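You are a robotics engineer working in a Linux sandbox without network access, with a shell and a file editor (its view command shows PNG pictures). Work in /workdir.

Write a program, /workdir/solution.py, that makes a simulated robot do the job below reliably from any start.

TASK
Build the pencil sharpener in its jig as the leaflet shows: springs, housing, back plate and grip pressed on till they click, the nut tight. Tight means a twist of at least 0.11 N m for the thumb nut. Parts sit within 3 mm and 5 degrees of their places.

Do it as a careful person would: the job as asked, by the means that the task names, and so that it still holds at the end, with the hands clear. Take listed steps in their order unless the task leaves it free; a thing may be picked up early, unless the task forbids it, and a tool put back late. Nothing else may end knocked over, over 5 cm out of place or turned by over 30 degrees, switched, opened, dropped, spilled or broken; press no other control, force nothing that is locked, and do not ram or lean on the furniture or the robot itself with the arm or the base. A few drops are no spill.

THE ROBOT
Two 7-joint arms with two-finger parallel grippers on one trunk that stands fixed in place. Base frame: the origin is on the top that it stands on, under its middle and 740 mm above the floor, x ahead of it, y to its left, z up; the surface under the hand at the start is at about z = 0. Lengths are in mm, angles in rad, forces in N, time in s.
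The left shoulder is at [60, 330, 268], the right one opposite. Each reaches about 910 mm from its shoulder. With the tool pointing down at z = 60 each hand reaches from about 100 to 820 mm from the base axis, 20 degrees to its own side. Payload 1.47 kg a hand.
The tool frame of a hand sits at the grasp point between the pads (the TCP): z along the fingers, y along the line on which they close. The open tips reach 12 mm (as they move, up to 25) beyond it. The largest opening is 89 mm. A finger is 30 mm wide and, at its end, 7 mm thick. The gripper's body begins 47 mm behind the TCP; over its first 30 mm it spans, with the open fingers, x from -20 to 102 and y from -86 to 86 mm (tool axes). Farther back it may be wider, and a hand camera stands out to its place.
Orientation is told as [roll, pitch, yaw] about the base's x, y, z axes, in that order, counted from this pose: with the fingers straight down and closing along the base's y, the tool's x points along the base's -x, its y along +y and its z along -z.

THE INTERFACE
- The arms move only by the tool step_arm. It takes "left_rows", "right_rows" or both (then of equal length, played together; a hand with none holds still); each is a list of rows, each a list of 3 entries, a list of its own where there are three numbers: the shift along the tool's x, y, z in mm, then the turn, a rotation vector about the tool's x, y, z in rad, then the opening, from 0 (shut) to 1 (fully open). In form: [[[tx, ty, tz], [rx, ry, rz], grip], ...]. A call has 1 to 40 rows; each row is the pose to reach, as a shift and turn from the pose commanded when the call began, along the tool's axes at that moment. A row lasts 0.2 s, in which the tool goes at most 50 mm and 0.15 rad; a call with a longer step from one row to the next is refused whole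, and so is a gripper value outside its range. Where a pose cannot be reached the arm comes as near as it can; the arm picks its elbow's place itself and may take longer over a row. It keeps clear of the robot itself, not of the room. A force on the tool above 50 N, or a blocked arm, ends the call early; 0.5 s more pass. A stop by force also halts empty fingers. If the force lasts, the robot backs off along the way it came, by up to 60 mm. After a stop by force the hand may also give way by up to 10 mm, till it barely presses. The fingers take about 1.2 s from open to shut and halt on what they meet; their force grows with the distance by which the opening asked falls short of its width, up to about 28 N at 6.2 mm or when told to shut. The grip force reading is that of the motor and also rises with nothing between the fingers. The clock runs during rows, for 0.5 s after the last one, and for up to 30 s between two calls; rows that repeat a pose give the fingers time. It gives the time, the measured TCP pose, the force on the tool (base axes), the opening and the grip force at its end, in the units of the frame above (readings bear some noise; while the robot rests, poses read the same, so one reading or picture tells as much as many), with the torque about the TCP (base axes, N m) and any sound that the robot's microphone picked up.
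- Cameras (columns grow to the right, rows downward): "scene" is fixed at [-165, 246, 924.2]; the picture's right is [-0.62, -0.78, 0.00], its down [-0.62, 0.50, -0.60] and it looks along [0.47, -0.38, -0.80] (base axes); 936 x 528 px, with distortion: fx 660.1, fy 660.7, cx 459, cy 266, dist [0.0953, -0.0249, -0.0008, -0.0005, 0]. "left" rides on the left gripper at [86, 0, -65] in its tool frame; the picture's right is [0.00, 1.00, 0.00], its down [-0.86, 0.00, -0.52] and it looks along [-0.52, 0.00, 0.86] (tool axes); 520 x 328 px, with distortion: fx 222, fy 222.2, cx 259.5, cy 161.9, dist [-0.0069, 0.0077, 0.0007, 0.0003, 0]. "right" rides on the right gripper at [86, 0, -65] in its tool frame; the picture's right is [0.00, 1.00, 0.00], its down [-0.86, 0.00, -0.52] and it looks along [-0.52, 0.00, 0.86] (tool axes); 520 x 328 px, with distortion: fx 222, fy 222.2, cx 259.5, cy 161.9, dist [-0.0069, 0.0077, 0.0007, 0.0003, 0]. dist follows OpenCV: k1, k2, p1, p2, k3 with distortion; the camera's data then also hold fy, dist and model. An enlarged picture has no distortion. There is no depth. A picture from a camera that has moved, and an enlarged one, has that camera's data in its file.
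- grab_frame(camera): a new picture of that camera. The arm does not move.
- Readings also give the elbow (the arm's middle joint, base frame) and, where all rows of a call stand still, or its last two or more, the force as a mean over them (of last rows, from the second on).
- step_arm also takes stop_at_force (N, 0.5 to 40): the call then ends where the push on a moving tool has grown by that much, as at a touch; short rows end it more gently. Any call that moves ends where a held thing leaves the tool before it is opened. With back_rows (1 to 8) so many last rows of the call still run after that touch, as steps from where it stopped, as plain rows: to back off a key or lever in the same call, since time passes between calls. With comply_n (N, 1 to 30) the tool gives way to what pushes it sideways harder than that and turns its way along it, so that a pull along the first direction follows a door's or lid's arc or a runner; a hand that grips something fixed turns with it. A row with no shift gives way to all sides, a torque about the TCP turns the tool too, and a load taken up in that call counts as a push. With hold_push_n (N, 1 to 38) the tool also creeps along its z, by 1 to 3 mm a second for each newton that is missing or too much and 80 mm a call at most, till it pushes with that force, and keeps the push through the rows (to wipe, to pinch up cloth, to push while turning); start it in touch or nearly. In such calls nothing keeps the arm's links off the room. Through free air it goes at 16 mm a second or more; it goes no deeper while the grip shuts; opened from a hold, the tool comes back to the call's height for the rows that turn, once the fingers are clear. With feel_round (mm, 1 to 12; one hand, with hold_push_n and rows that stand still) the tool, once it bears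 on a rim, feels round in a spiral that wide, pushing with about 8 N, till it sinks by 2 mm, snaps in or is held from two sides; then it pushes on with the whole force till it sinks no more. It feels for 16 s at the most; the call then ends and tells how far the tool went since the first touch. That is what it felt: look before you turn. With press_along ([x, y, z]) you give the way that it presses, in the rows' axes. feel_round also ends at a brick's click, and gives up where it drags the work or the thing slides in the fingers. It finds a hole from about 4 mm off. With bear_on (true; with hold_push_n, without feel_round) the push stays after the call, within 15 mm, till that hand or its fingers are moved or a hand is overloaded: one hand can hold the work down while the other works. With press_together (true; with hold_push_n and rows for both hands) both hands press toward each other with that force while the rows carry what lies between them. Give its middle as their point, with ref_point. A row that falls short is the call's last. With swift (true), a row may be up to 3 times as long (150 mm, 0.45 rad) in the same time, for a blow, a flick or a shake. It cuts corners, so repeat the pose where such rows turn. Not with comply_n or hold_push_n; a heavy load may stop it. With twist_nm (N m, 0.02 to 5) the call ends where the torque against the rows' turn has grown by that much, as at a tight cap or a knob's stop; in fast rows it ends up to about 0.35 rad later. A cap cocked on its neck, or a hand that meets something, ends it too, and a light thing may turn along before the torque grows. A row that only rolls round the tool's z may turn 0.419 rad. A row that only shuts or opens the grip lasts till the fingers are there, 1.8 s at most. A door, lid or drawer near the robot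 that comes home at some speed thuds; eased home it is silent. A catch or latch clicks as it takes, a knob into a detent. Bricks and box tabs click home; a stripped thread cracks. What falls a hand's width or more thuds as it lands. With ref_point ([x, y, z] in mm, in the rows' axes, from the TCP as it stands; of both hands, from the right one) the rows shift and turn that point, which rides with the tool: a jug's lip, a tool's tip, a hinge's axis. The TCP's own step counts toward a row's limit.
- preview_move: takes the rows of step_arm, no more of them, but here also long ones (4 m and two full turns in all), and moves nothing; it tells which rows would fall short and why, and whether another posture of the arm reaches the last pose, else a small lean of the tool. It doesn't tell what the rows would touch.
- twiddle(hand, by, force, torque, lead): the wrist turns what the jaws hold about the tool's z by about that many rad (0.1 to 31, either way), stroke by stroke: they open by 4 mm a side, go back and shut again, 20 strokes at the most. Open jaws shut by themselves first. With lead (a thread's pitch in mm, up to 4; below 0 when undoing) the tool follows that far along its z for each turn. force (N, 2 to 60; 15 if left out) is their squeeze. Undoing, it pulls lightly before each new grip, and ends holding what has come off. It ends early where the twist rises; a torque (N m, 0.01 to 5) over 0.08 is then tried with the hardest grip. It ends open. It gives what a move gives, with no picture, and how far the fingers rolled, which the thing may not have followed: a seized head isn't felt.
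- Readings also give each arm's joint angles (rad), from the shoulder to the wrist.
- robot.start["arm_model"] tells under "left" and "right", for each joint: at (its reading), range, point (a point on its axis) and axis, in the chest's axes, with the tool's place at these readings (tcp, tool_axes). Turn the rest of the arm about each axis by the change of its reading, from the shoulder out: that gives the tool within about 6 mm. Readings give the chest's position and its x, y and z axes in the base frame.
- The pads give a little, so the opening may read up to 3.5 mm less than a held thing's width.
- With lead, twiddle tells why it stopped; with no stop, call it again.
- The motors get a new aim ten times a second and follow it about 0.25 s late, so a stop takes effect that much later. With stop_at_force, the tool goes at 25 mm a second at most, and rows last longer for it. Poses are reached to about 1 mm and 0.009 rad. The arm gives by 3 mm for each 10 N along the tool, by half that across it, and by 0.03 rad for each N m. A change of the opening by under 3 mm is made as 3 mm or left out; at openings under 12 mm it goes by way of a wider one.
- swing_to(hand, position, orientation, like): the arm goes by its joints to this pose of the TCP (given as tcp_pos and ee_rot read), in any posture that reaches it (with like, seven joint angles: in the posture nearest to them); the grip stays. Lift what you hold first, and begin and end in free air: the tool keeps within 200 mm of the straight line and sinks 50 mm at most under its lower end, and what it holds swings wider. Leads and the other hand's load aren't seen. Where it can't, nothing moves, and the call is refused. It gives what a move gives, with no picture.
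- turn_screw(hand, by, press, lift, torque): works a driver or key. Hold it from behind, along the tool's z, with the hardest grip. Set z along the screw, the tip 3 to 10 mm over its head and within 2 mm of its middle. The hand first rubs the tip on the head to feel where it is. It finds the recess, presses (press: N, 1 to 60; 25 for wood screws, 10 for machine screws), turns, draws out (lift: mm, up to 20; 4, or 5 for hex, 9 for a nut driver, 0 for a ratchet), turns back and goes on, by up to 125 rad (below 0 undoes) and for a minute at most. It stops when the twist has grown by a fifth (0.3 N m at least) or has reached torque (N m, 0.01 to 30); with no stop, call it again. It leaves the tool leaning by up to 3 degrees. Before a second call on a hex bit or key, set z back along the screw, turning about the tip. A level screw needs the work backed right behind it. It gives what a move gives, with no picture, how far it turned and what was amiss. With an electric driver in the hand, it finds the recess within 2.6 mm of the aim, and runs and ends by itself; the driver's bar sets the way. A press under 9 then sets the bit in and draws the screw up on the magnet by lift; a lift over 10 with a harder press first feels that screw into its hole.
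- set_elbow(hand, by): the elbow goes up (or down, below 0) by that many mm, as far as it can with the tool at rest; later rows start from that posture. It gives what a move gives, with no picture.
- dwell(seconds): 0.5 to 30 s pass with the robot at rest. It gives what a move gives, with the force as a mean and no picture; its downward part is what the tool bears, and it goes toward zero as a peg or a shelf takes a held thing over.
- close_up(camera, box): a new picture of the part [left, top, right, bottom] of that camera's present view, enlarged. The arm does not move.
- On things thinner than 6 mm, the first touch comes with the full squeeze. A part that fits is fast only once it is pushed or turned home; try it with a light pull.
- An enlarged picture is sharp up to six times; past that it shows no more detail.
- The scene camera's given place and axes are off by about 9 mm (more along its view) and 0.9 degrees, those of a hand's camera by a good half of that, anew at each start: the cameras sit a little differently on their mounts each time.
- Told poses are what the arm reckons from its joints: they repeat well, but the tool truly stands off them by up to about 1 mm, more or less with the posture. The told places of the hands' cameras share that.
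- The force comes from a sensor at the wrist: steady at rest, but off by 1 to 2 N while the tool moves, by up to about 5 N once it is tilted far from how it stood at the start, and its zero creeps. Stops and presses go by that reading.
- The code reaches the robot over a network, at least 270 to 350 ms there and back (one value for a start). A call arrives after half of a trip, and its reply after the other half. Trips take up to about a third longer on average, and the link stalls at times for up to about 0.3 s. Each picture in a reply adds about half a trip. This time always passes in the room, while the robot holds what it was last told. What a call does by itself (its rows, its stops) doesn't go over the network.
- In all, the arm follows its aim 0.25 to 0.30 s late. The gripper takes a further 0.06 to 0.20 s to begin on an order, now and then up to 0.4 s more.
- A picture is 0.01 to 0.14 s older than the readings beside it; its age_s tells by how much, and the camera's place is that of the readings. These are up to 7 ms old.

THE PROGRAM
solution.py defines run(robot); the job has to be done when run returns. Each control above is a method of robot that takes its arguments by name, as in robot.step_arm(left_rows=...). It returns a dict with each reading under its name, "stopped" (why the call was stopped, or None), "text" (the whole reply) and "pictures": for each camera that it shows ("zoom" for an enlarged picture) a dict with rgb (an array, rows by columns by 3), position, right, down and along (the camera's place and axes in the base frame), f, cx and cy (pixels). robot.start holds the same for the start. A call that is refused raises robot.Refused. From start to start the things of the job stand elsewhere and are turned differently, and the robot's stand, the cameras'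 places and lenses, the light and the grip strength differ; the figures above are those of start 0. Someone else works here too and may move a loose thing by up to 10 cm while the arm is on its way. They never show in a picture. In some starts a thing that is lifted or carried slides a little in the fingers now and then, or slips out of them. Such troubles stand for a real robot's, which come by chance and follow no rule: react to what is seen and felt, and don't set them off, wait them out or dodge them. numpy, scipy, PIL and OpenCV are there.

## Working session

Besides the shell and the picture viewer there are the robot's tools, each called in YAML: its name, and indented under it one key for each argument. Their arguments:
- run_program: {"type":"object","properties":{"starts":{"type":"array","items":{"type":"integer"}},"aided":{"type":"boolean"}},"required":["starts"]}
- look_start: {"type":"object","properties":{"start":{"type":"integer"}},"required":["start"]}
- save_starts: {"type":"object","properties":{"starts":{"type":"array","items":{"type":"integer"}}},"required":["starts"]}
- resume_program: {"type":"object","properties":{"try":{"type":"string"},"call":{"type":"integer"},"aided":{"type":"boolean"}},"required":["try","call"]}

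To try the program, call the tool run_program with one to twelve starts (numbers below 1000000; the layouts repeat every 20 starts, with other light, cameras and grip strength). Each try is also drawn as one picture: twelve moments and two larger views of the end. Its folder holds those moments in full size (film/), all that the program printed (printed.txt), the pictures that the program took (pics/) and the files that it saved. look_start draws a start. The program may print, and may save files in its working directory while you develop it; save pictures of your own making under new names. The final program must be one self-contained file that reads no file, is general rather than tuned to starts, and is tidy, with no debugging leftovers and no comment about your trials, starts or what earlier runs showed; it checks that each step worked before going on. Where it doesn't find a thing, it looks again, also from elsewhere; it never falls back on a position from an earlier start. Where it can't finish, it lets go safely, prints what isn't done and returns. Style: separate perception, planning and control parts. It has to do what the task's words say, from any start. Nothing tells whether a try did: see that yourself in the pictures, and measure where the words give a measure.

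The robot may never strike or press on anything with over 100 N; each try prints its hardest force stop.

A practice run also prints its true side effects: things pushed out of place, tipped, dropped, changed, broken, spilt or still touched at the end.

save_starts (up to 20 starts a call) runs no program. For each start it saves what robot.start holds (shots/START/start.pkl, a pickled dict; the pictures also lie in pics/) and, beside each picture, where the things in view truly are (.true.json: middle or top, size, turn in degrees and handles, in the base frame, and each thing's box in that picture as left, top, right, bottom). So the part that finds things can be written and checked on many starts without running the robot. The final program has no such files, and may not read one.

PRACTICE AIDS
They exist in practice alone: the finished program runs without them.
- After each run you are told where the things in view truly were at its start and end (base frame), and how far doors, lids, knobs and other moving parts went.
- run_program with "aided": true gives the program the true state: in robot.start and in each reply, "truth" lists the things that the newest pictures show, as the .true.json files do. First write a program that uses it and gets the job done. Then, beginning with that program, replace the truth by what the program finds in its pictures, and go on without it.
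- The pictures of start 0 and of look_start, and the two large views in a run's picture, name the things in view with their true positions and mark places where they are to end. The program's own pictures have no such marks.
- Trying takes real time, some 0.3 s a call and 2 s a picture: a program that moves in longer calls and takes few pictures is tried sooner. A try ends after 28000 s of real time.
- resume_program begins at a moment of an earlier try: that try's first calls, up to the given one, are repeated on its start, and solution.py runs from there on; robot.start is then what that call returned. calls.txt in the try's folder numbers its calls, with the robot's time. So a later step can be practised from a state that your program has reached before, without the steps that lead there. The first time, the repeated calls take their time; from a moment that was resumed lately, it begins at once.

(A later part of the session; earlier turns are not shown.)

```bash
cd /workdir && cat src/38_world.py src/40_plan.py
```

```text
class World:
    """Where the things stand, which parts are still on their pegs, and which are in the jig."""

    AREA = np.array([(-280, -580), (220, 520)])
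    SEEN = 0.3

    def __init__(self, bases):
        self.stand = [(TRUNK, flat())] + [(ARM_BASE, flat(*base)) for base in bases]
        self.poses, self.last_seen, self.pegged, self.fitted = {}, {}, list(PEGS), []
        self.table = np.zeros((0, 2))

    @property
    def frame(self):
        """The jig's frame, or a place ahead of the robot as long as the jig isn't found."""
        return self.poses.get(JIG, flat(280))

    @property
    def top(self):
        """The height of what is built so far."""
        return max(self.poses[part][2, 3] + part.shape.height for part in [JIG, *self.fitted])

    def bodies(self, *without):
        return [(thing.shape, pose) for thing, pose in self.poses.items() if thing not in without]

    def around(self, pose, *without):
        """The bodies that may hide something at this place."""
        return [(shape, at) for shape, at in self.stand + self.bodies(LEAFLET, *without) if distance(at, pose) < shape.radius + 140]

    def members(self, thing):
        """The thing itself and what sits fast on it."""
        riders = {BLOCK: self.pegged, JIG: [part for part in self.fitted if part not in TURNING]}
        return [thing] + riders.get(thing, [])

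    def shape(self, thing):
        """A thing's shape with all that sits fast on it."""
        if thing is BLOCK:
            return joined([(BLOCK.shape, flat())] + [(part.shape, PEGS[part]) for part in self.pegged])
        if thing is JIG and self.fitted:
            return joined([(part.shape, inverse(self.frame) @ self.poses[part]) for part in self.members(JIG)])
        return thing.shape

    def holder(self, part):
        return BLOCK if part in self.pegged else part

    def loose(self):
        """The things that stand on the table by themselves, the largest first."""
        things = [BLOCK] + [part for part in STEPS if part not in self.pegged + self.fitted]
        return sorted(things, key=lambda thing: -len(thing.shape.tops) * thing.shape.spacing ** 2)

    def put(self, thing, pose):
        """Notes where a thing is; what is on the block or in the jig goes with it."""
        if thing is BLOCK:
            self.poses.update({part: pose @ PEGS[part] for part in self.pegged})
        if thing is JIG:
            self.poses.update({part: pose @ inverse(self.frame) @ self.poses[part] for part in self.fitted})
        self.poses[thing] = self.last_seen[thing] = pose
        if abs(pose[2, 3]) < 3:
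            self.table = np.r_[self.table, apply(pose, thing.shape.corners[::3])[:, :2]]

    def forget(self, thing):
        for member in self.members(thing):
            self.poses.pop(member, None)

    def lift(self, part):
        """Notes that a part is in a hand."""
        self.forget(part)
        self.pegged = [other for other in self.pegged if other is not part]

    def cells(self):
        """Points all over the part of the table where things may stand."""
        return apply(self.frame, at_height(grid(*self.AREA, 25), 0))

    def spot(self, thing, views):
        """Searches the views for a thing whose place isn't known."""
        cells = self.cells()[:, :2]
        fit = search(views, self.shape(thing), thing.turns, cells.min(0), cells.max(0), self.stand + self.bodies())
        if fit.score > thing.sure:
            self.put(thing, flat(*fit.pose[:2, 3], TABLE_HEIGHT, yaw_of(fit.pose)))

    def review(self, views):
        """Forgets the loose things that these views don't show where they were."""
        for thing in self.loose():
            if thing in self.poses:
                shape, pose = self.shape(thing), self.poses[thing]
                others = self.around(pose, *self.members(thing))
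                if share_in_view(views, shape, pose, others) > 0.8:
                    fit = examine(views, shape, pose, thing.turns, others)
                    if fit.score < 0.8 * thing.sure or distance(fit.pose, pose) > 6:
                        self.forget(thing)

    def locate(self, thing, views, doubt):
        """Measures a thing's place from near by, given how far off it may be; tells whether it is there."""
        shape, pose = self.shape(thing), self.poses[thing]
        spread = (doubt, doubt, 0.1, 1e-4, 1e-4, 1e-4 if thing.turns == ROUND else 0.03 * doubt)
        widths = (2.5, 1.5, 0.8, 0.4, 0.2, 0.2)[0 if doubt > 2 else 1:]
        fit = refine(views, shape, pose, spread, self.around(pose, *self.members(thing)), widths)
        if fit.score > self.SEEN:
            self.put(thing, upright(fit.pose))
        return fit.score > self.SEEN

    def locate_jig(self, views, extra):
        others = extra + [(part.shape, self.poses[part]) for part in self.fitted if part in TURNING]
        fit = refine(views, self.shape(JIG), self.frame, (0.7, 0.7, 0.3, 1e-4, 1e-4, 0.003), others, (0.8, 0.4, 0.2, 0.2))
        if fit.score > self.SEEN:
            self.put(JIG, upright(fit.pose))

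    def locate_fitted(self, part, views, extra):
        """Measures how a part sits in the jig.  The spindle leans in its bush and turns by itself."""
        pose = self.poses[part]
        others = extra + self.around(pose, part)
        if part is SPINDLE:
            fit, *turned = (refine(views, part.shape, pose @ flat(yaw=turn), (0.4, 0.4, 0.05, 0.015, 0.015, 0.1), others,
                                   (1.2, 0.8, 0.4, 0.2, 0.15), pivot=pose @ flat(z=10)) for turn in (0, -0.25, 0.25))
            fit = best_of(turned) if best_of(turned).score > fit.score + 0.02 else fit
        else:
            spread = (0.5, 0.5, 0.05, 1e-4, 1e-4, 1e-4 if part.turns == ROUND else 0.03)
            fit = refine(views, part.shape, pose, spread, others, (0.8, 0.4, 0.2, 0.2))
        if fit.score > 0.9 * part.sure:
            self.poses[part] = fit.pose
        if part is SPINDLE and ROLLER in self.fitted:
            self.poses[ROLLER] = self.target(ROLLER, SPINDLE, 28)

    def seated(self, part, views):
        """Whether the views show a part in its seat."""
        pose = self.poses[part]
        spread = (1, 1, 0.3, 0.015, 0.03 if part is CRANK else 0.015, 1e-4 if part.turns == ROUND else 0.05)
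        fit = refine(views, part.shape, pose, spread, self.around(pose, part))
        if fit.score < self.SEEN or distance(fit.pose, pose) > 2.2:
            return False
        if part not in (CRANK, NUT):
            self.locate_fitted(part, views, [])
        return True

    def locate_crank(self, views):
        """Finds which way the crank points; gives the angle from its place, or None."""
        seat = self.frame @ CRANK.seat
        others = self.around(seat, CRANK, GRIP)
        shape = joined([(CRANK.shape, flat())] + [(GRIP.shape, inverse(CRANK.seat) @ GRIP.seat)] * (GRIP in self.fitted))
        guesses = [rate(views, shape, seat @ flat(yaw=yaw), others, 1.5) for yaw in np.arange(0, 2 * np.pi, 0.1)]
        fit = best_of(refine(views, shape, guess.pose, (0.5, 0.5, 0.3, 0.005, 0.03, 0.1), others)
                      for guess in sorted(guesses, key=lambda guess: -guess.score)[:4])
        if fit.score < self.SEEN:
            return None
        self.poses[CRANK] = flat(*fit.pose[:2, 3], seat[2, 3], yaw_of(fit.pose))
        self.poses.update({part: self.poses[CRANK] @ inverse(CRANK.seat) @ part.seat for part in (NUT, GRIP) if part in self.fitted})
        return wrap(yaw_of(fit.pose) - yaw_of(seat))

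    def locate_held(self, part, grasp, held, views):
        """A part's pose in the hand's frame, and whether it has slid from how it was held.  It slides in the plane of the pads."""
        hand = views[0].hand
        pose, pivot = hand @ held, hand @ flat(-grasp.aside, 0, 6 - finger_reach(grasp.width))
        others, twist = self.around(pose, part), 1e-4 if part.turns == ROUND else 0.02
        firm = refine(views, part.shape, pose, (1, 1, 0.2, 0.003, 0.01, twist), others, pivot=pivot)
        loose = best_of(refine(views, part.shape, pivot @ flat(z=drop) @ leaning(tip) @ inverse(pivot) @ pose,
                               (3, 1, 3, 0.003, 0.12, 5 * twist), others, (2, 1.2, 0.8, 0.4, 0.2, 0.2), pivot)
                        for drop, tip in product((0, -5), (0, -0.2, 0.2)))
        slid = loose.score > firm.score + 0.08
        fit = loose if slid else firm
        return replace(fit, pose=inverse(hand) @ fit.pose), slid

    def target(self, part, base, height):
        """Where a part has to go, judged by the part that it meets on its way down from that height."""
        seat = self.frame @ part.seat
        met, last = (self.poses[other] @ inverse(other.seat) @ part.seat for other in (base, part.halts[-1][1]))
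        turns_with_it = part.turns != ROUND and part.halts[-1][1].turns != ROUND
        return flat(*apply(met, (0, 0, height / 2))[:2], seat[2, 3], yaw_of(last if turns_with_it else seat))


# =============================================================================
# Planning
# =============================================================================

def polar(base, hand):
    """A hand pose about an arm's base: radius, azimuth, height, turn (0 with the camera outermost) and lean."""
    dx, dy = hand[:2, 3] - base
    azimuth, heading = np.arctan2(dy, dx), yaw_of(hand)
    axis = (flat(yaw=-heading) @ hand)[:3, 2]
    return np.array([np.hypot(dx, dy), azimuth, hand[2, 3], wrap(heading - azimuth - np.pi), np.arctan2(-axis[0], axis[2])])


def from_polar(base, radius, azimuth, z, turn=0.0, lean=0.0):
    return flat(*base, 0, azimuth) @ flat(radius, 0, z, np.pi + turn) @ leaning(lean)


def turned(base, pose, turn):
    """An upright hand at that pose's place, with this turn."""
    return from_polar(base, *polar(base, pose)[:3], turn)


def drawn_back(hand, height):
    return hand @ flat(z=height / hand[2, 2])


class Kinematics:
    """An arm's joints.  The arm is always kept with its elbow straight above the line from its base to its wrist."""

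    FREE = [0, 1, 3, 4, 5, 6]
    SHOULDER, ELBOW, WRIST = 1, 3, 5

    def __init__(self, model, chest):
        self.rest, self.limits = np.array(model["at"]), np.array(model["range"])
        self.points, self.axes = np.add(model["point"], chest), unit(np.array(model["axis"]))
        self.hand = rigid(Rotation.from_matrix(np.transpose(model["tool_axes"]) * TOOL_AXES).as_matrix(), np.add(model["tcp"], chest))
        self.base = self.points[0, :2]

    def chain(self, angles):
        """The hand's pose, and each joint's place and axis."""
        pose, points, axes = np.eye(4), [], []
        for point, axis, turn in zip(self.points, self.axes, Rotation.from_rotvec(self.axes * np.c_[angles - self.rest]).as_matrix()):
            points.append(apply(pose, point))
            axes.append(pose[:3, :3] @ axis)
            pose = pose @ rigid(turn, point - turn @ point)
        return pose @ self.hand, np.array(points), np.array(axes)

    def skeleton(self, angles):
        """Points along the arm from the shoulder to the hand."""
        hand, points, _ = self.chain(angles)
        knots = [*points[[self.SHOULDER, self.ELBOW, self.WRIST]], *apply(hand, [(0, 0, 220), (-30, 0, 60), (0, 0, 30)])]
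        return np.vstack([np.linspace(a, b, 8) for a, b in zip(knots, knots[1:])])

    def solve(self, goal):
        """The joint angles for a hand pose, or None."""
        _, azimuth, _, turn, _ = polar(self.base, goal)
        angles = np.array([azimuth * np.sign(self.axes[0, 2]), 0.0, 0.0, 2.0, 0.0, 1.15, 0.0])
        angles[6] = turn * np.sign(self.chain(angles)[2][6, 2])
        for _ in range(40):
            pose, points, axes = self.chain(angles)
            miss = np.r_[goal[:3, 3] - pose[:3, 3], 300 * to_vector(goal @ inverse(pose))[3:]]
            if np.abs(miss).max() < 0.2:
                angles[[4, 6]] = wrap(angles[[4, 6]])
                inside = (angles > self.limits[:, 0] + 0.02) & (angles < self.limits[:, 1] - 0.02)
                return angles if inside.all() else None
            jacobian = np.c_[np.cross(axes, pose[:3, 3] - points), 300 * axes][self.FREE].T
            step = jacobian.T @ np.linalg.solve(jacobian @ jacobian.T + 100 * np.eye(6), miss)
            angles[self.FREE] += step / max(1.0, 3 * np.abs(step).max())
        return None


class Obstacles:
    """Points that a hand has to keep away from, given in clouds with a margin each."""

    def __init__(self, clouds):
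        self.points = np.vstack([points for points, _ in clouds])
        self.margins = np.concatenate([np.full(len(points), margin) for points, margin in clouds])

    def room(self, boxes, hands, enough=10.0):
        """The least distance beyond the margins from a hand, made of these boxes, at any of these poses."""
        boxes = np.array(boxes)
        low, high = boxes[:, [0, 2, 4]], np.c_[boxes[:, [1, 3]], np.full(len(boxes), 290)]
        least = enough
        for hand in hands:
            local = apply(inverse(hand), self.points)
            near = np.maximum(low.min(0) - local, local - high.max(0)).max(1) < self.margins + least
            if near.any():
                outside = np.maximum(low - local[near, None], local[near, None] - high).clip(0)
                gaps = np.linalg.norm(outside, axis=2).min(1)
                least = min(least, float((gaps - self.margins[near] - (gaps == 0)).min()))
            if least < 0:
                break
        return least

    def spare(self, skeleton, radius=55.0):
        """Whether an arm's links between the elbow and the hand keep clear of all but its own shoulder."""
        tall = (self.points[:, 2] > 200) & (np.linalg.norm(self.points[:, :2] - skeleton[0, :2], axis=1) > 100)
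        links = skeleton[8:24]
        return bool((np.linalg.norm(links[:, None] - self.points[tall], axis=2) - self.margins[tall] > radius).all())


@dataclass
class Pick:
    """A way to take a part; turn is that between the part as it lies and its look-alike that the grasp refers to."""
    arm: "Arm"
    part: Part
    grasp: Grasp
    turn: float
    to_fit: bool
    cost: float

    def hand(self, pose):
        return pose @ flat(yaw=self.turn) @ self.grasp.hand

    def hover(self, pose, top):
        """The hand drawn back from its grasp, with the tips well over that height."""
        return drawn_back(self.hand(pose), top + 25 - pose[2, 3] - self.grasp.tip)


@dataclass
class Load:
    """A part in a hand: how it was taken, its pose in the hand's frame then and now, and how often it was tried in its seat."""
    pick: Pick
    taken: np.ndarray
    held: np.ndarray
    tries: int = 0

    @property
    def ready(self):
        """Whether the part is held as it has to be to be fitted.  The spindle can't be set down and taken again."""
        slide = self.held @ self.pick.grasp.hand
        spot = inverse(self.pick.grasp.hand) @ flat(self.pick.grasp.x, self.pick.grasp.y, self.pick.grasp.tip)
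        askew = tilt_of(slide) > 0.1 or distance(slide @ spot, spot) > 3.5
        return self.pick.part is SPINDLE or (self.pick.to_fit and self.tries < 2 and not askew)

    @property
    def pose(self):
        return self.pick.arm.pose @ self.held

    @property
    def box(self):
        corners = apply(self.held, self.pick.part.shape.corners)
        (x0, y0, z0), (x1, y1, _) = corners.min(0), corners.max(0)
        return x0, x1, y0, y1, z0

    def hand_for(self, pose):
        """The hand's pose that brings the part there; the hand stays upright unless the part has tipped in it."""
        return pose @ inverse(self.held if tilt_of(self.held) > 0.03 else upright(self.held))


class Planner:
    """Chooses grasps, ways, places to look from and places to set a part down."""

    ROOM_ENDS = np.array([420, 570])
    LEANS_AND_ASIDES = [(0.0, 0), (0.15, 8), (0.3, 12), (0.45, 13), (0.6, 14), (0.3, 7), (0.36, 4), (0.4, 1)]
    MOST_TURN = 2.85

    def __init__(self, world, builder, helper):
        self.world, self.builder, self.helper = world, builder, helper
        self.refused = []
        self.parked = {arm: arm.joints.skeleton(arm.joints.solve(self.parking(arm))) for arm in (builder, helper)}

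    def obstacles(self, arm, margin=0.0, without=()):
        """The things on the table, the robot's stand, and the other arm where it is parked."""
        clouds = [(apply(pose, shape.tops), margin) for shape, pose in self.world.bodies(*without)]
        clouds += [(apply(pose, shape.tops), 0.0) for shape, pose in self.world.stand]
        return Obstacles(clouds + [(self.parked[self.helper if arm is self.builder else self.builder], 60.0)])

    def has_room(self, arm, angles, obstacles):
        """Whether the elbow and the hand stay inside the work area, and the links clear of the obstacles."""
        skeleton = arm.joints.skeleton(angles)
        return (apply(inverse(self.world.frame), skeleton)[:, :2] < self.ROOM_ENDS).all() and obstacles.spare(skeleton)

    def can_stand(self, arm, hand):
        angles = arm.joints.solve(hand)
        return angles is not None and self.has_room(arm, angles, self.obstacles(arm, without=self.world.poses))

    def reaches(self, arm, hand):
        """Near its base an arm gets a little farther in than its usual posture allows; the finger tips are kept off the bases."""
        radius, azimuth, z, turn, lean = polar(arm.base, hand)
        tips = apply(hand, list(product((-16, 16), (-15, 15), [-24])))
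        if min(np.linalg.norm(tips - (*each.base, 58), axis=1).min() for each in self.parked) < 82:
            return False
        if abs(turn) > self.MOST_TURN or any(arm is who and distance(hand, pose) < 12 and np.trace(hand @ inverse(pose)) > 3.985
                                              for who, pose in self.refused):
            return False
        return self.can_stand(arm, from_polar(arm.base, radius + (38 if radius < 230 else 0), azimuth, z, turn, lean))

    def route(self, arm, goal, boxes):
        """The lowest clear way to a pose: straight moves up, swings by the joints, straight moves down.  None if there is none.

        To get past the trunk, the hand may swing round tucked in close to the arm's base.
        """
        obstacles = self.obstacles(arm, 12.0)
        for tucked, level in product((False, True), (100, 150, 220, 290) if LEAFLET in self.world.poses else (290,)):
            height = level - min(box[4] for box in boxes)
            rise, descent = (self.ramp(arm, pose, height) for pose in (arm.aim, goal))
            first, last = polar(arm.base, rise[-1]), polar(arm.base, descent[-1])
            places = list(np.linspace(first, last, 2 + int(abs(last[1] - first[1]) / 1.2)))
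            if tucked:
                places = [first, *((185, *place[1:]) for place in places), last]
            stops = [from_polar(arm.base, *place) for place in places]
            if obstacles.room(boxes, steps_along(rise, 30, 1) + steps_along(descent, 30, 1)) > 0 and self.can_swing(arm, stops, boxes, obstacles):
                return rise, stops[1:], descent[::-1] + [goal]
        return None

    def can_swing(self, arm, stops, boxes, obstacles):
        """Whether the arm keeps clear as it goes by its joints from one of these poses to the next."""
        postures = [arm.joints.solve(stop) for stop in stops]
        if any(angles is None for angles in postures):
            return False
        passed = [angles for a, b in zip(postures, postures[1:]) for angles in np.linspace(a, b, 14)]
        return (obstacles.room(boxes, (arm.joints.chain(angles)[0] for angles in passed)) > 0
                and all(self.has_room(arm, angles, obstacles) for angles in passed[3::2]))

    @staticmethod
    def parking(arm):
        return from_polar(arm.base, 260, 0, 600)

    @staticmethod
    def ramp(arm, hand, height):
        """From a pose up to where the arm can swing at that height."""
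        radius, azimuth, z, turn, lean = polar(arm.base, hand)
        height, swing_radius = max(z, height), np.clip(radius, 260, 700 - 0.4 * max(z, height))
        lifted = shifted(hand, dz=min(height - z, 40 if radius < 260 else 120))
        return [lifted, from_polar(arm.base, swing_radius, azimuth, height, np.clip(turn, -2.95, 2.95), lean)]

    def options(self, part, pose, to_fit):
        """All ways to take a part: by the builder as it has to be held to be fitted, or else by either arm in any way."""
        turns = np.arange(part.turns) * 2 * np.pi / part.turns
        if part.turns == ROUND:
            turns += polar(self.builder.base, pose)[1] - yaw_of(pose)
        if to_fit:
            seat = self.world.frame @ part.seat
            usable = [grasp for grasp in part.grasps if self.reaches(self.builder, seat @ grasp.hand)]
            holds = [(self.builder, grasp, 0.8 * rank) for rank, grasp in enumerate(usable[:1] if part.turns > 1 else usable)]
        else:
            own = [*part.handles, *part.grasps] if part.turns == 1 else part.handles or part.grasps[:1]
            holds = [(arm, replace(grasp, lean=lean, aside=aside), 0.7 * (grasp.width < 10) + 3 * (arm is self.helper)
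                      + 3 * lean + max(0.0, (PAD_HALF_WIDTH - aside) * np.tan(lean) - 1.5) / 2)
                     for arm in (self.builder, self.helper) for grasp in own for lean, aside in self.LEANS_AND_ASIDES]
        picks = [Pick(arm, part, grasp, turn, to_fit, cost) for arm, grasp, cost in holds for turn in turns]
        for pick in picks:
            pick.cost += 0.25 * abs(polar(pick.arm.base, pick.hand(pose))[3])
        return sorted(picks, key=lambda pick: pick.cost)

    def best_pick(self, part, pose, to_fit):
        """The cheapest way to take a part at that pose, a tight one costing more; None if there is none."""
        obstacles = {arm: self.obstacles(arm, without=[part]) for arm in (self.builder, self.helper)}
        itself = Obstacles([(apply(pose, part.shape.tops), 0.0)])
        best = None
        for pick in self.options(part, pose, to_fit):
            if best and pick.cost > best.cost:
                break
            boxes, hands = hand_boxes(pick.grasp.opening), [pick.hand(pose), pick.hover(pose, pose[2, 3] + part.shape.height)]
            room = obstacles[pick.arm].room(boxes, hands)
            pick.cost += 0.3 * max(0.0, 8 - room)
            if room > 2 and (not best or pick.cost < best.cost) and itself.room(boxes, hands[:1]) > 1 and self.reaches(pick.arm, hands[0]):
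                best = pick
        return best

    def pick(self, part):
        pose = self.world.poses[part]
        return self.best_pick(part, pose, True) or (None if part is SPINDLE else self.best_pick(part, pose, False))

    def spots(self, load):
        """Hand poses at which to set the held part down so that the builder can take it to fit it; near and roomy ones first."""
        arm, part, table = load.pick.arm, load.pick.part, self.world.table
        obstacles = self.obstacles(arm)
        taken = cKDTree(obstacles.points[obstacles.points[:, 2] < 130, :2])
        cells = grid(table.min(0), table.max(0), 20)
        radii = np.linalg.norm(cells - self.builder.base, axis=1)
        apart = np.min([np.linalg.norm(cells - pose[:2, 3], axis=1) for _, pose in self.world.stand], axis=0)
        room = taken.query(cells)[0]
        usable = (Delaunay(table).find_simplex(cells) >= 0) & (radii > 235) & (radii < 640) & (apart > 170) & (room > 25)
        costs = np.linalg.norm(cells - arm.aim[:2, 3], axis=1) - 6 * room.clip(0, 25 + part.shape.radius)
        carried = arm.aim @ load.held
        middle = apply(carried, part.shape.corners).mean(0)[:2]
        for dearest, count in ((0.65, 60), (3.0, 300)):
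            for cell, eighth in product(cells[usable][np.argsort(costs[usable])[:count]], (0, 1, -1, 2, -2, 3, -3, 4)):
                move = flat(*cell, TABLE_HEIGHT - carried[2, 3], eighth * np.pi / 4) @ flat(*-middle)
                pose = upright(move @ carried)
                hand = load.hand_for(pose)
                if (taken.query(apply(pose, part.shape.tops)[:, :2])[0].min() > 15
                        and obstacles.room(hand_boxes(load.pick.grasp.opening), [hand]) > 6 and self.reaches(arm, hand)):
                    again = self.best_pick(part, pose, True)
                    if again and again.cost < dearest:
                        yield hand

    def viewpoints(self, cells, wanted):
        """Poses from which the builder's camera sees most of the wanted cells of the table, best first."""
        arm, options = self.builder, []
        focal, centre, _ = arm.lens
        bodies = self.world.stand + self.world.bodies(LEAFLET, *STEPS)
        for radius, azimuth in ((r, a) for r in (290, 400, 520) for a in np.arange(-2.4, 2.5, 0.4)):
            for turn in (-2.4, -1.2, 0.0, 1.2, 2.4):
                hand = from_polar(arm.base, radius, azimuth, Arm.LOOKOUT_HEIGHT, turn)
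                if (apply(inverse(self.world.frame), hand[:3, 3]) < (*World.AREA[1] + 50, np.inf)).all():
                    camera = hand @ arm.mount
                    local = apply(inverse(camera), cells)
                    pixels = centre + focal * local[:, :2] / np.maximum(local[:, 2:], 1.0)
                    seen = ((pixels > (15, 15)) & (pixels < (505, 225))).all(1) & (np.linalg.norm(local, axis=1) < 640)
                    seen[seen] = ~hidden(cells[seen], camera[:3, 3], bodies)
                    options.append((hand, seen))
        return [hand for hand, seen in sorted(options, key=lambda option: -wanted[option[1]].sum())]

    def calibration_views(self, arm):
        """Poses round the jig that show it from all sides."""
        above = self.world.frame @ flat(-21, 0, max(160, self.world.top + 50), np.pi)
        return [above @ flat(0, side) for side in (-130, 130)] + [turned(arm.base, above, turn) for turn in (-2.3, -0.75, 0.8, 2.35)]

    def over_nut(self, turn):
        """The builder's pose with the fingers beside the thumb nut, clear of the crank."""
        return turned(self.builder.base, self.world.frame @ flat(z=NUT.seat[2, 3] + 5.5 + finger_reach(24)), turn)

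    def crank_stop(self):
        """The helper's way to where its shut fingers lie in the crank's path, and the turn and angle of a stroke clear of it."""
        frame, helper = self.world.frame, self.helper
        for azimuth in (1.48, 1.1, 1.85, 0.7):
            stop = frame @ flat(yaw=azimuth) @ flat(39, 0, 100) @ leaning(-1.2) @ flat(z=finger_reach(0), yaw=-np.pi / 2)
            way = [shifted(stop @ flat(z=90), dz=120), stop @ flat(z=90), stop]
            obstacles = self.obstacles(helper, 5.0, [JIG, *self.world.fitted])
            if (all(self.can_stand(helper, pose) for pose in way)
                    and self.can_swing(helper, [helper.aim, way[0]], hand_boxes(0), obstacles)):
                towards = wrap(yaw_of(frame) + azimuth - polar(self.builder.base, frame)[1])
                first, last = max((towards - 1.1, -2.8), (2.8, towards + 1.1), key=lambda span: span[0] - span[1])
                return way, first, min(2.2, first - last)
        return None
```

```bash
cd /workdir && cat src/50_control.py
```

```text
# =============================================================================
# Control
# =============================================================================

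class Setback(Exception):
    """Something went wrong in a step, which is then begun again."""


class Unreachable(Setback):
    """The arm can't get to a pose."""


class Stuck(Exception):
    """A step can't be done."""


class Arm:
    """One arm with its gripper and camera.  It keeps count of the pose last commanded, as rows start from that."""

    ROW_SHIFT, ROW_TURN, ROWS = 45.0, 0.14, 40
    LOOKOUT_HEIGHT = 330.0

    def __init__(self, robot, side):
        self.robot, self.side = robot, side
        self.reading = robot.start
        self.joints = Kinematics(robot.start["arm_model"][side], robot.start["chest position"])
        self.base = self.joints.base
        self.aim, self.grip = self.pose, 1.0
        picture = robot.start["pictures"][side]
        self.told_mount = inverse(self.pose) @ rigid(camera_axes(picture), picture["position"])
        self.mount, self.calibrated = self.told_mount, False
        self.lens = picture["f"], np.array([picture["cx"], picture["cy"]]), np.array(picture["rgb"].shape[1::-1])
        self.load_width = None
        self.sounds = []

    def read(self, name):
        return np.array(self.reading[f"{self.side}_{name}"], float)

    @property
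    def pose(self):
        return rigid(Rotation.from_euler("xyz", self.read("ee_rot")).as_matrix(), self.read("tcp_pos"))

    @property
    def opening(self):
        return float(self.read("grip_width"))

    def call(self, control, **arguments):
        """Orders a move; returns why it was stopped, or None."""
        try:
            self.reading = getattr(self.robot, control)(**arguments)
        except self.robot.Refused as refusal:
            raise Unreachable(f"the {self.side} arm refused a move: {refusal}") from refusal
        if self.reading.get("heard"):
            self.sounds.append(self.reading["heard"])
        return self.reading["stopped"]

    def check_load(self):
        if self.load_width is not None and self.opening < self.load_width - min(3.5, self.load_width / 2):
            self.load_width = None
            raise Setback("the part slipped out of the fingers")

    def rows(self, poses):
        steps = [to_vector(inverse(self.aim) @ pose) for pose in poses]
        return {f"{self.side}_rows": [[(TOOL_AXES * s[:3]).tolist(), (TOOL_AXES * s[3:]).tolist(), self.grip] for s in steps]}

    def can_follow(self, poses):
        """Whether the joints, and the robot's own body, let the hand pass through these poses."""
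        path = steps_along([self.aim, *poses], self.ROW_SHIFT, self.ROW_TURN)[:self.ROWS]
        return "every row is in reach" in self.robot.preview_move(**self.rows(path))["text"]

    def follow(self, poses, stride=ROW_SHIFT, **options):
        """Moves through the poses in straight lines; returns why the move ended early, or None."""
        path = steps_along([self.aim, *poses], stride, self.ROW_TURN)
        for first in range(0, len(path), self.ROWS):
            part = path[first:first + self.ROWS]
            stopped = self.call("step_arm", **self.rows(part), **options)
            if not stopped and distance(self.pose, part[-1]) > 15:
                stopped = "the arm fell short"
            self.aim = nearest_on([self.aim, *part], self.pose) if stopped else part[-1]
            self.check_load()
            if stopped:
                return stopped
        return None

    def go(self, poses, **options):
        """A move that has to get through."""
        stopped = self.follow(poses, **options)
        if stopped:
            raise Setback(f"a move of the {self.side} arm ended early: {stopped}")

    def swing(self, goal):
        """Goes by the joints, into the posture with the elbow straight above the line from the base to the hand."""
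        like = self.joints.solve(goal)
        stopped = self.call("swing_to", hand=self.side, position=goal[:3, 3].tolist(), like=None if like is None else like.tolist(),
                            orientation=Rotation.from_matrix(goal[:3, :3]).as_euler("xyz").tolist())
        self.aim = self.pose if stopped else goal
        self.check_load()
        if stopped:
            raise Setback(f"a swing of the {self.side} arm ended early: {stopped}")

    def arrive(self, goal, wiggle=0.025):
        """Comes to the pose from a little above and aside in yaw, since very small steps are not made."""
        for _ in range(3):
            stopped = self.follow([goal @ flat(0, 0, 3.5, wiggle), goal], stop_at_force=6)
            miss = to_vector(inverse(goal) @ self.pose)
            if stopped or (np.hypot(*miss[:2]) < 0.3 and np.abs(miss[3:]).max() < 0.006):
                break
            self.aim = self.pose

    def open_to(self, width):
        self.grip, self.load_width = float(np.clip(width / FULL_OPENING, 0, 1)), None
        self.call("step_arm", **self.rows([self.aim]))

    def press(self, most=30.0, step=3.0):
        """Pushes straight down till there is a click, and eases off; tells whether it clicked.

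        The arm bends outwards as it pushes, so the aim leans inwards to match.
        """
        start, rest, heard = self.pose, self.read("ft_force"), len(self.sounds)
        outward = unit(start[:2, 3] - self.base)
        for _ in range(9):
            force = self.read("ft_force") - rest
            if "snap" in self.sounds[heard:] or force[2] > most:
                break
            drift = self.pose[:2, 3] - start[:2, 3] - 0.15 * force[:2]
            self.follow([shifted(self.aim, *(-0.25 * step * outward - 0.7 * drift), -step)] * 2)
        self.follow([shifted(start, dz=self.pose[2, 3] - start[2, 3] - 0.5)])
        return "snap" in self.sounds[heard:]

    def roll(self, angle, **options):
        """Shuts the fingers and turns about the hand's axis, anticlockwise as seen from above."""
        self.grip = 0.0
        turns = np.r_[np.zeros(7), np.linspace(0, angle, 2 + int(abs(angle) / 0.405))[1:]]
        rows = [[[0, 0, 0], [0, 0, -turn], self.grip] for turn in turns.tolist()]
        stopped = self.call("step_arm", **{f"{self.side}_rows": rows}, **options)
        self.aim = self.pose
        return stopped

    def twiddle(self, angle, lead, torque):
        stopped = self.call("twiddle", hand=self.side, by=angle, lead=lead, torque=torque)
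        self.aim, self.grip = self.pose, self.opening / FULL_OPENING
        return stopped

    def picture(self, box):
        picture = self.robot.close_up(camera=self.side, box=[float(v) for v in box])["pictures"]["zoom"]
        hand = rigid(camera_axes(picture) @ self.told_mount[:3, :3].T, self.read("tcp_pos"))
        return View(picture, hand, self.mount, self.opening)

    def picture_of(self, points, margin=4.0):
        """The largest picture that holds these points."""
        focal, centre, size = self.lens
        local = apply(inverse(self.pose @ self.mount), points)
        pixels = (centre + focal * local[:, :2] / np.maximum(local[:, 2:], 1.0)).clip(0, size)
        low, high = pixels.min(0) - margin, pixels.max(0) + margin
        span = size * np.clip(((high - low) / size).max(), 1 / 6, 1)
        corner = ((low + high - span) / 2).clip(0, size - span)
        return self.picture([*corner, *(corner + span)])

    def whole_picture(self):
        return self.picture([0, 0, *self.lens[2]])

    def panorama(self):
        """Enlarged pictures of all that lies above the fingers in the camera's view."""
        return [self.picture([left, top, left + 200, top + 126]) for top in (0, 114) for left in (0, 160, 320)]


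def camera_axes(picture):
    return Rotation.from_matrix(np.c_[picture["right"], picture["down"], picture["along"]]).as_matrix()


def nearest_on(path, pose):
    """The pose on the path that lies nearest to the given one."""
    options = []
    for a, b in zip(path, path[1:]):
        run = b[:3, 3] - a[:3, 3]
        options.append(between(a, b, np.clip((pose[:3, 3] - a[:3, 3]) @ run / (run @ run + 1e-9), 0, 1)))
    return min(options, key=lambda option: np.linalg.norm(to_vector(inverse(option) @ pose) * [1, 1, 1, 30, 30, 30]))
```

```bash
cd /workdir && cat src/60_job.py
```

```text
# =============================================================================
# The job
# =============================================================================

class Job:
    """The right arm builds.  The left one fetches what the right can't take, and stops the crank while the nut is tightened."""

    TRIES = 7
    CLEAR_HEIGHT = 95.0
    THREAD_PITCH, NUT_TORQUE = 0.8, 0.16
    PROBES = [(0, 0)] + [(r * np.cos(a), r * np.sin(a)) for r, first in ((0.7, 0), (0.8, 0.8), (1.5, 0.4))
                         for a in first + np.array([0, 2, 1, 3]) * np.pi / 2]

    def __init__(self, robot):
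        self.builder, self.helper = Arm(robot, "right"), Arm(robot, "left")
        self.world = World([self.builder.base, self.helper.base])
        self.planner = Planner(self.world, self.builder, self.helper)
        self.arm, self.load = self.helper, None
        self.todo = [("find the jig", self.find_jig), ("find the parts", self.find_parts)]
        for part in STEPS:
            self.todo.append((f"fit the {part.name}", partial(self.add, part)))
            if part is NUT:
                self.todo += [("run the nut down", self.run_nut_down), ("tighten the nut", self.tighten_nut)]
            if part in (NUT, GRIP):
                self.todo.append(("turn the crank to its place", self.set_crank))
        self.todo.append(("take the hands away", self.withdraw))

    def run(self):
        while self.todo:
            self.persist(*self.todo[0])
            self.todo.pop(0)

    def persist(self, name, step):
        for attempt in range(self.TRIES):
            try:
                if attempt:
                    self.back_off()
                return step()
            except Setback as setback:
                print(f"Setback in '{name}': {setback}.")
        raise Stuck(f"can't {name}")

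    # ----- Getting about -----

    def use(self, arm):
        """Hands the work area over to an arm."""
        if arm is not self.arm:
            self.travel(self.arm, self.planner.parking(self.arm), 0)
            self.arm = arm

    def travel(self, arm, goal, opening=None, beyond=()):
        """Takes a hand to a pose, feeling its way wherever it is low; it has to be able to go on to the poses beyond."""
        boxes = hand_boxes(arm.opening) + ([] if opening is None else hand_boxes(opening)) + ([self.load.box] if self.load else [])
        route = self.planner.route(arm, goal, boxes)
        if route is None:
            raise Unreachable(f"the {arm.side} arm has no clear way")
        rise, swings, descent = route
        arm.go(rise)
        for stop in swings:
            arm.swing(stop)
        if opening is not None and abs(opening - arm.opening) > 2:
            arm.open_to(opening)
        if distance(arm.aim, goal) > 1 or beyond:
            if not arm.can_follow([*descent, *beyond]):
                raise Unreachable(f"the {arm.side} arm can't reach the place")
            path = steps_along(descent, 20, 0.1)
            free = [pose for pose in path if pose[2, 3] + min(box[4] for box in boxes) > self.CLEAR_HEIGHT]
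            if free:
                arm.go(free[1::2] + free[-1:])
            if len(free) < len(path):
                arm.go(path[len(free):], stop_at_force=7)

    def travel_to_any(self, arm, goals, opening=None):
        """Goes to the first of these poses that the arm can get to, and returns it."""
        for goal in islice((goal for goal in goals if self.planner.reaches(arm, goal)), 25):
            with suppress(Unreachable):
                self.travel(arm, goal, opening)
                return goal
        raise Unreachable(f"the {arm.side} arm can't get to any of the places")

    def back_off(self):
        """After a setback, lifts the hand clear of the work and notes whether it has lost its part."""
        arm, load = self.arm, self.load
        if load and arm.load_width is None:
            self.world.last_seen[load.pick.part], self.load = load.pose, None
        if JIG in self.world.poses and distance_across(arm.aim, self.world.frame) < 110:
            lowest = self.load.box[4] if self.load else -finger_reach(arm.opening)
            arm.go([shifted(arm.aim, dz=max(0.0, self.world.top + 15 - arm.aim[2, 3] - lowest))], stop_at_force=12)

    def withdraw(self):
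        self.travel(self.arm, turned(self.arm.base, self.world.frame @ flat(z=Arm.LOOKOUT_HEIGHT), 0))

    # ----- Finding things -----

    def survey(self, things, near, stations=9):
        """Looks over the table, first near a place, till the things are found; returns those that aren't."""
        world, cells, views = self.world, self.world.cells(), []
        wanted = np.exp(-np.linalg.norm(cells[:, :2] - near[:2, 3], axis=1) / (400 if len(things) > 1 else 150))
        self.use(self.builder)
        for _ in range(stations):
            self.travel_to_any(self.builder, self.planner.viewpoints(cells, wanted), 0)
            fresh = self.builder.panorama()
            views += fresh
            world.review(fresh)
            for thing in world.loose() if JIG in world.poses else [JIG]:
                if thing not in world.poses:
                    world.spot(thing, views[-18:])
            if all(thing in world.poses for thing in things):
                break
            for view in fresh:
                wanted[view.sample(view.free_of(world.stand), cells) > 0.5] *= 0.05
        return [thing for thing in things if thing not in world.poses]

    def find_jig(self):
        world, arm = self.world, self.builder
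        world.forget(JIG)
        if self.survey([JIG], world.frame):
            raise Stuck("the jig is nowhere to be seen")
        self.travel(arm, world.frame @ flat(-20, 0, Arm.LOOKOUT_HEIGHT), 0)
        view = arm.whole_picture()
        leaflet = find_leaflet(view, world.frame)
        if leaflet.score > LEAFLET.sure:
            world.put(LEAFLET, leaflet.pose)
        self.calibrate(arm)
        if LEAFLET in world.poses:
            view.pose = view.hand @ arm.mount
            world.put(LEAFLET, find_leaflet(view, world.frame).pose)

    def calibrate(self, arm):
        """Measures how an arm's camera sits, from pictures of the jig."""
        world, views = self.world, []
        for goal in self.planner.calibration_views(arm):
            with suppress(Unreachable):
                self.travel_to_any(arm, [goal], FULL_OPENING)
                views.append(self.picture_of(JIG))
        if len(views) < 3:
            raise Setback("the jig can't be seen from enough sides")
        fit, mount = calibrate(views, world.shape(JIG), world.frame, world.around(world.frame, *world.members(JIG)), arm.mount)
        if fit.score < World.SEEN:
            raise Setback("the pictures of the jig don't agree")
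        arm.mount, arm.calibrated = mount, True
        if arm is self.builder:
            world.put(JIG, upright(fit.pose))

    def find_parts(self):
        self.survey(self.world.loose(), self.world.frame, 6)

    def picture_of(self, thing, margin=4.0):
        return self.arm.picture_of(apply(self.world.poses[thing], self.world.shape(thing).corners), margin)

    # ----- Taking and setting down -----

    def add(self, part):
        """Brings a part into its seat.  One that isn't held as it has to be is set down in a good place and taken again."""
        for _ in range(8):
            if part in self.world.fitted:
                return self.inspect(part)
            if not self.load:
                self.take(part)
            elif self.load.ready:
                self.fit()
            else:
                self.set_down()
        raise Setback(f"the {part.name} can't be brought to hand")

    def take(self, part):
        world, holder = self.world, self.world.holder(part)
        if holder not in world.poses and self.survey([holder], world.last_seen.get(holder, world.frame)):
            raise Stuck(f"the {part.name} is nowhere to be seen")
        try:
            pick = self.approach(part)
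            for thing in dict.fromkeys([holder, part]):
                if not world.locate(thing, [self.picture_of(thing, 12)], 3 if thing is holder else 1):
                    raise Setback(f"the {thing.name} isn't where it was")
            self.grasp(pick)
        except Setback:
            world.forget(world.holder(part))
            raise

    def approach(self, part):
        """Brings a hand above a part, ready to take it; returns how."""
        world = self.world
        for _ in range(12):
            pick, pose = self.planner.pick(part), world.poses[part]
            if pick is None:
                break
            self.use(pick.arm)
            if not pick.arm.calibrated:
                self.calibrate(pick.arm)
            top = max(world.poses[thing][2, 3] + thing.shape.height for thing in world.members(world.holder(part)))
            try:
                self.travel(pick.arm, pick.hover(pose, top), pick.grasp.opening, [pick.hand(pose)])
                return pick
            except Unreachable:
                self.planner.refused.append((pick.arm, pick.hand(pose)))
        self.planner.refused.clear()
        raise Setback(f"there is no way to take the {part.name}")

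    def grasp(self, pick):
        """From above a part: goes down round it, makes sure that it is still there, shuts the fingers and lifts it."""
        world, arm, part = self.world, pick.arm, pick.part
        hand = pick.hand(world.poses[part])
        if arm.follow([drawn_back(hand, arm.aim[2, 3] - hand[2, 3]), hand], stop_at_force=6) and distance(arm.pose, hand) > 1.5:
            self.planner.refused.append((arm, hand))
            raise Setback(f"the fingers met something beside the {part.name}")
        if not world.locate(part, [self.picture_of(part)], 1) or distance(pick.hand(world.poses[part]), hand) > 3.5:
            raise Setback(f"the {part.name} isn't between the fingers")
        arm.open_to(0)
        views = [self.picture_of(part)]
        held = inverse(views[0].hand) @ world.poses[part] @ flat(yaw=pick.turn)
        fit, slid = world.locate_held(part, pick.grasp, held, views)
        if fit.score < World.SEEN or not -5 < arm.opening - pick.grasp.width < 2.5:
            arm.open_to(pick.grasp.opening)
            raise Setback(f"the fingers didn't get hold of the {part.name}")
        world.lift(part)
        self.load, arm.load_width = Load(pick, fit.pose if slid else held, fit.pose), arm.opening
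        arm.go([drawn_back(arm.aim, 35)], stride=12)

    def measure_load(self, views=None):
        load, part = self.load, self.load.pick.part
        views = views or [self.arm.picture_of(apply(load.pose, part.shape.corners), 15)]
        fit, slid = self.world.locate_held(part, load.pick.grasp, load.taken, views)
        if fit.score < World.SEEN:
            raise Setback(f"the {part.name} isn't seen in the fingers")
        load.taken, load.held = fit.pose if slid else load.taken, fit.pose

    def release(self, pose, gap, rise):
        """Lets the part go where it stands, and draws the fingers up."""
        pick, self.load = self.load.pick, None
        self.world.put(pick.part, pose)
        pick.arm.open_to(pick.grasp.width + gap)
        pick.arm.go([shifted(pick.arm.aim, dz=rise)], stride=15)

    def set_down(self):
        arm, load = self.arm, self.load
        self.measure_load()
        self.travel_to_any(arm, (shifted(hand, dz=20) for hand in self.planner.spots(load)))
        arm.follow([shifted(arm.aim, dz=-23)], stop_at_force=4)
        if apply(load.pose, load.pick.part.shape.corners)[:, 2].min() > (9 if load.pick.part is NUT else 5):
            raise Setback(f"something is in the way of the {load.pick.part.name}")
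        self.release(flat(*load.pose[:2, 3], TABLE_HEIGHT, yaw_of(load.pose)), 10, 35)

    # ----- Fitting -----

    def fit(self):
        world, arm, load = self.world, self.builder, self.load
        part = load.pick.part
        height, base = part.halts[0]
        target = world.target(part, base, height)
        self.travel(arm, load.hand_for(shifted(target, dz=max(height + 10, world.top + 18 - target[2, 3]))))
        self.measure_load()
        for number, (height, base) in enumerate(part.halts):
            if number:
                self.feel_down(target, height, height + 1.5)
            target = self.line_up(height, base)
        self.feel_down(target, part.rest if part.slides_home else part.rest - 2.5, part.rest + 1.4)
        if part.clicks and not arm.press():
            load.tries += 1
            raise Setback(f"the {part.name} didn't click")
        rest = flat(z=part.rest) if part is NUT else leaning(CRANK_SAG * (part is CRANK))
        world.fitted.append(part)
        self.release(flat(*load.pose[:2, 3], target[2, 3], yaw_of(load.pose)) @ rest, 5, 45)

    def line_up(self, height, base):
        """Halts the part above its seat, measures it and what it has to meet, and brings the two in line; returns the seat."""
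        world, arm, load = self.world, self.builder, self.load
        part = load.pick.part
        halt = load.hand_for(shifted(world.target(part, base, height), dz=height)) @ flat(part.peek)
        arm.follow([shifted(halt, dz=arm.aim[2, 3] - halt[2, 3]), halt], stop_at_force=5)
        if distance(arm.pose, halt) > 3:
            raise Setback(f"the {part.name} met something above its seat")
        both = np.r_[apply(load.pose, part.shape.corners), apply(world.frame @ part.seat, part.shape.corners)]
        views = [self.picture_of(JIG), arm.picture_of(both, 2)]
        self.measure_load(views)
        if not load.ready:
            raise Setback(f"the {part.name} has slid in the fingers")
        extra = [(part.shape, views[0].hand @ load.held)]
        world.locate_jig(views, extra)
        if base is not JIG:
            world.locate_fitted(base, views, extra)
        target = world.target(part, base, height)
        arm.arrive(load.hand_for(shifted(target, dz=height)), 0.025 if height > 20 or part.turns == ROUND else 0.0)
        return target

    def feel_down(self, target, goal, enough):
        """Lowers the part towards a height above its seat; where it catches before it is low enough, it is tried a little aside."""
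        arm, load = self.builder, self.load
        part = load.pick.part
        probes = [shifted(target, dx, dy) for dx, dy in self.PROBES]
        if part is CRANK:
            probes[1:1] = [target @ flat(yaw=turn) for turn in (0.14, -0.14)]
        for number, probe in enumerate(probes):
            hand = load.hand_for(probe)
            if number:
                arm.go([shifted(arm.aim, dz=2.5)])
                arm.arrive(shifted(hand, dz=arm.pose[2, 3] - hand[2, 3]), 0.0)
            gently = part.touch < 2 and arm.aim[2, 3] - hand[2, 3] < goal + 12
            arm.follow([shifted(hand, dz=goal)], 0.4 if gently else Arm.ROW_SHIFT, stop_at_force=part.touch if gently else max(part.touch, 3))
            if arm.pose[2, 3] - hand[2, 3] < enough:
                return
        load.tries += 1
        raise Setback(f"the {part.name} catches on something")

    def inspect(self, part):
        """Looks, from several sides if need be, whether a part that was let go sits in its seat."""
        world, arm = self.world, self.builder
        for turn in (None, -1.2, 1.2):
            if turn is not None:
                self.travel(arm, turned(arm.base, flat(*world.poses[part][:2, 3], world.top + 45), turn))
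            views = [self.picture_of(part, 10)]
            if part in (ROLLER, RING, HOUSING, BACK, COLLAR):
                views.append(arm.picture_of(apply(world.poses[SPINDLE], [(0, 0, 50), (0, 0, 84)]), 12))
                world.locate_fitted(SPINDLE, views, [])
            if world.seated(part, views):
                return
        world.fitted.remove(part)
        world.forget(part)
        raise Setback(f"the {part.name} isn't in its seat")

    # ----- The nut and the crank -----

    def hand_over_nut(self, turn):
        """Brings the builder's open fingers beside the nut."""
        arm, goal = self.builder, self.planner.over_nut(turn)
        if distance(arm.aim, goal) > 8:
            self.travel(arm, shifted(goal, dz=40), 34)
            arm.go([goal], stop_at_force=6)
        else:
            arm.open_to(34)
            arm.swing(goal)

    def crank_angle(self):
        """How far the crank stands from its place, as seen from beside the nut."""
        for turn in (2.6, 0.8, -1.2):
            self.hand_over_nut(turn)
            view = self.builder.picture_of(apply(self.world.frame @ CRANK.seat, at_height(circle(0, 0, 55), 12)))
            angle = self.world.locate_crank([view])
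            if angle is not None:
                return angle
        raise Setback("the crank isn't seen")

    def stroke(self, sweep):
        """Turns the nut clockwise.  The hand bears down on it meanwhile, which brakes the spindle."""
        self.hand_over_nut(2.6)
        return self.builder.roll(-sweep, hold_push_n=6, twist_nm=0.06)

    def run_nut_down(self):
        """Turns the nut till the crank turns with it."""
        for _ in range(7):
            self.stroke(5.2)
        angle = self.crank_angle()
        for _ in range(8):
            sweep = float(np.clip(angle % (2 * np.pi), 1.5, 5.2))
            stopped, expected = self.stroke(sweep), angle - sweep
            angle = self.crank_angle()
            if stopped or abs(wrap(angle - expected)) < 0.4:
                return
        raise Setback("the nut doesn't come down on the crank")

    def set_crank(self, tolerance=0.02):
        """Turns the crank to its place by the nut."""
        for _ in range(5):
            angle = self.crank_angle()
            if abs(angle) < tolerance:
                return
            self.hand_over_nut(angle / 2)
            self.builder.roll(-angle)
        raise Setback("the crank doesn't stay in its place")

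    def tighten_nut(self):
        """Twists the nut while the helper's fingers stand in the crank's way."""
        helper = self.helper
        self.set_crank(0.5)
        plan = self.planner.crank_stop()
        if plan is None:
            raise Stuck("the left hand can't get to the crank")
        (high, ready, stop), turn, angle = plan
        self.hand_over_nut(turn)
        helper.swing(high)
        try:
            helper.go([ready, stop @ flat(z=30)])
            helper.go([stop], stop_at_force=6)
            for _ in range(12):
                self.hand_over_nut(turn)
                if "torque asked for" in (self.builder.twiddle(angle, self.THREAD_PITCH, self.NUT_TORQUE) or ""):
                    break
            else:
                raise Setback("the nut doesn't get tight")
        finally:
            helper.go([ready, high], stride=20)
            helper.swing(self.planner.parking(helper))
        self.crank_angle()
        if not self.world.seated(NUT, [self.picture_of(NUT, 10)]):
            raise Setback("the nut doesn't sit on the crank")

    # ----- Giving up -----

    def let_go(self):
        """Sets down what is held, and takes the hand away."""
        with suppress(Setback):
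            self.back_off()
        with suppress(Setback):
            if self.load:
                self.set_down()
        with suppress(Setback):
            self.withdraw()


def run(robot):
    job = Job(robot)
    try:
        job.run()
        print("The sharpener is built.")
    except Stuck as reason:
        job.let_go()
        print(f"Stopped: {reason}. Not done: {'; '.join(name for name, _ in job.todo)}.")
```

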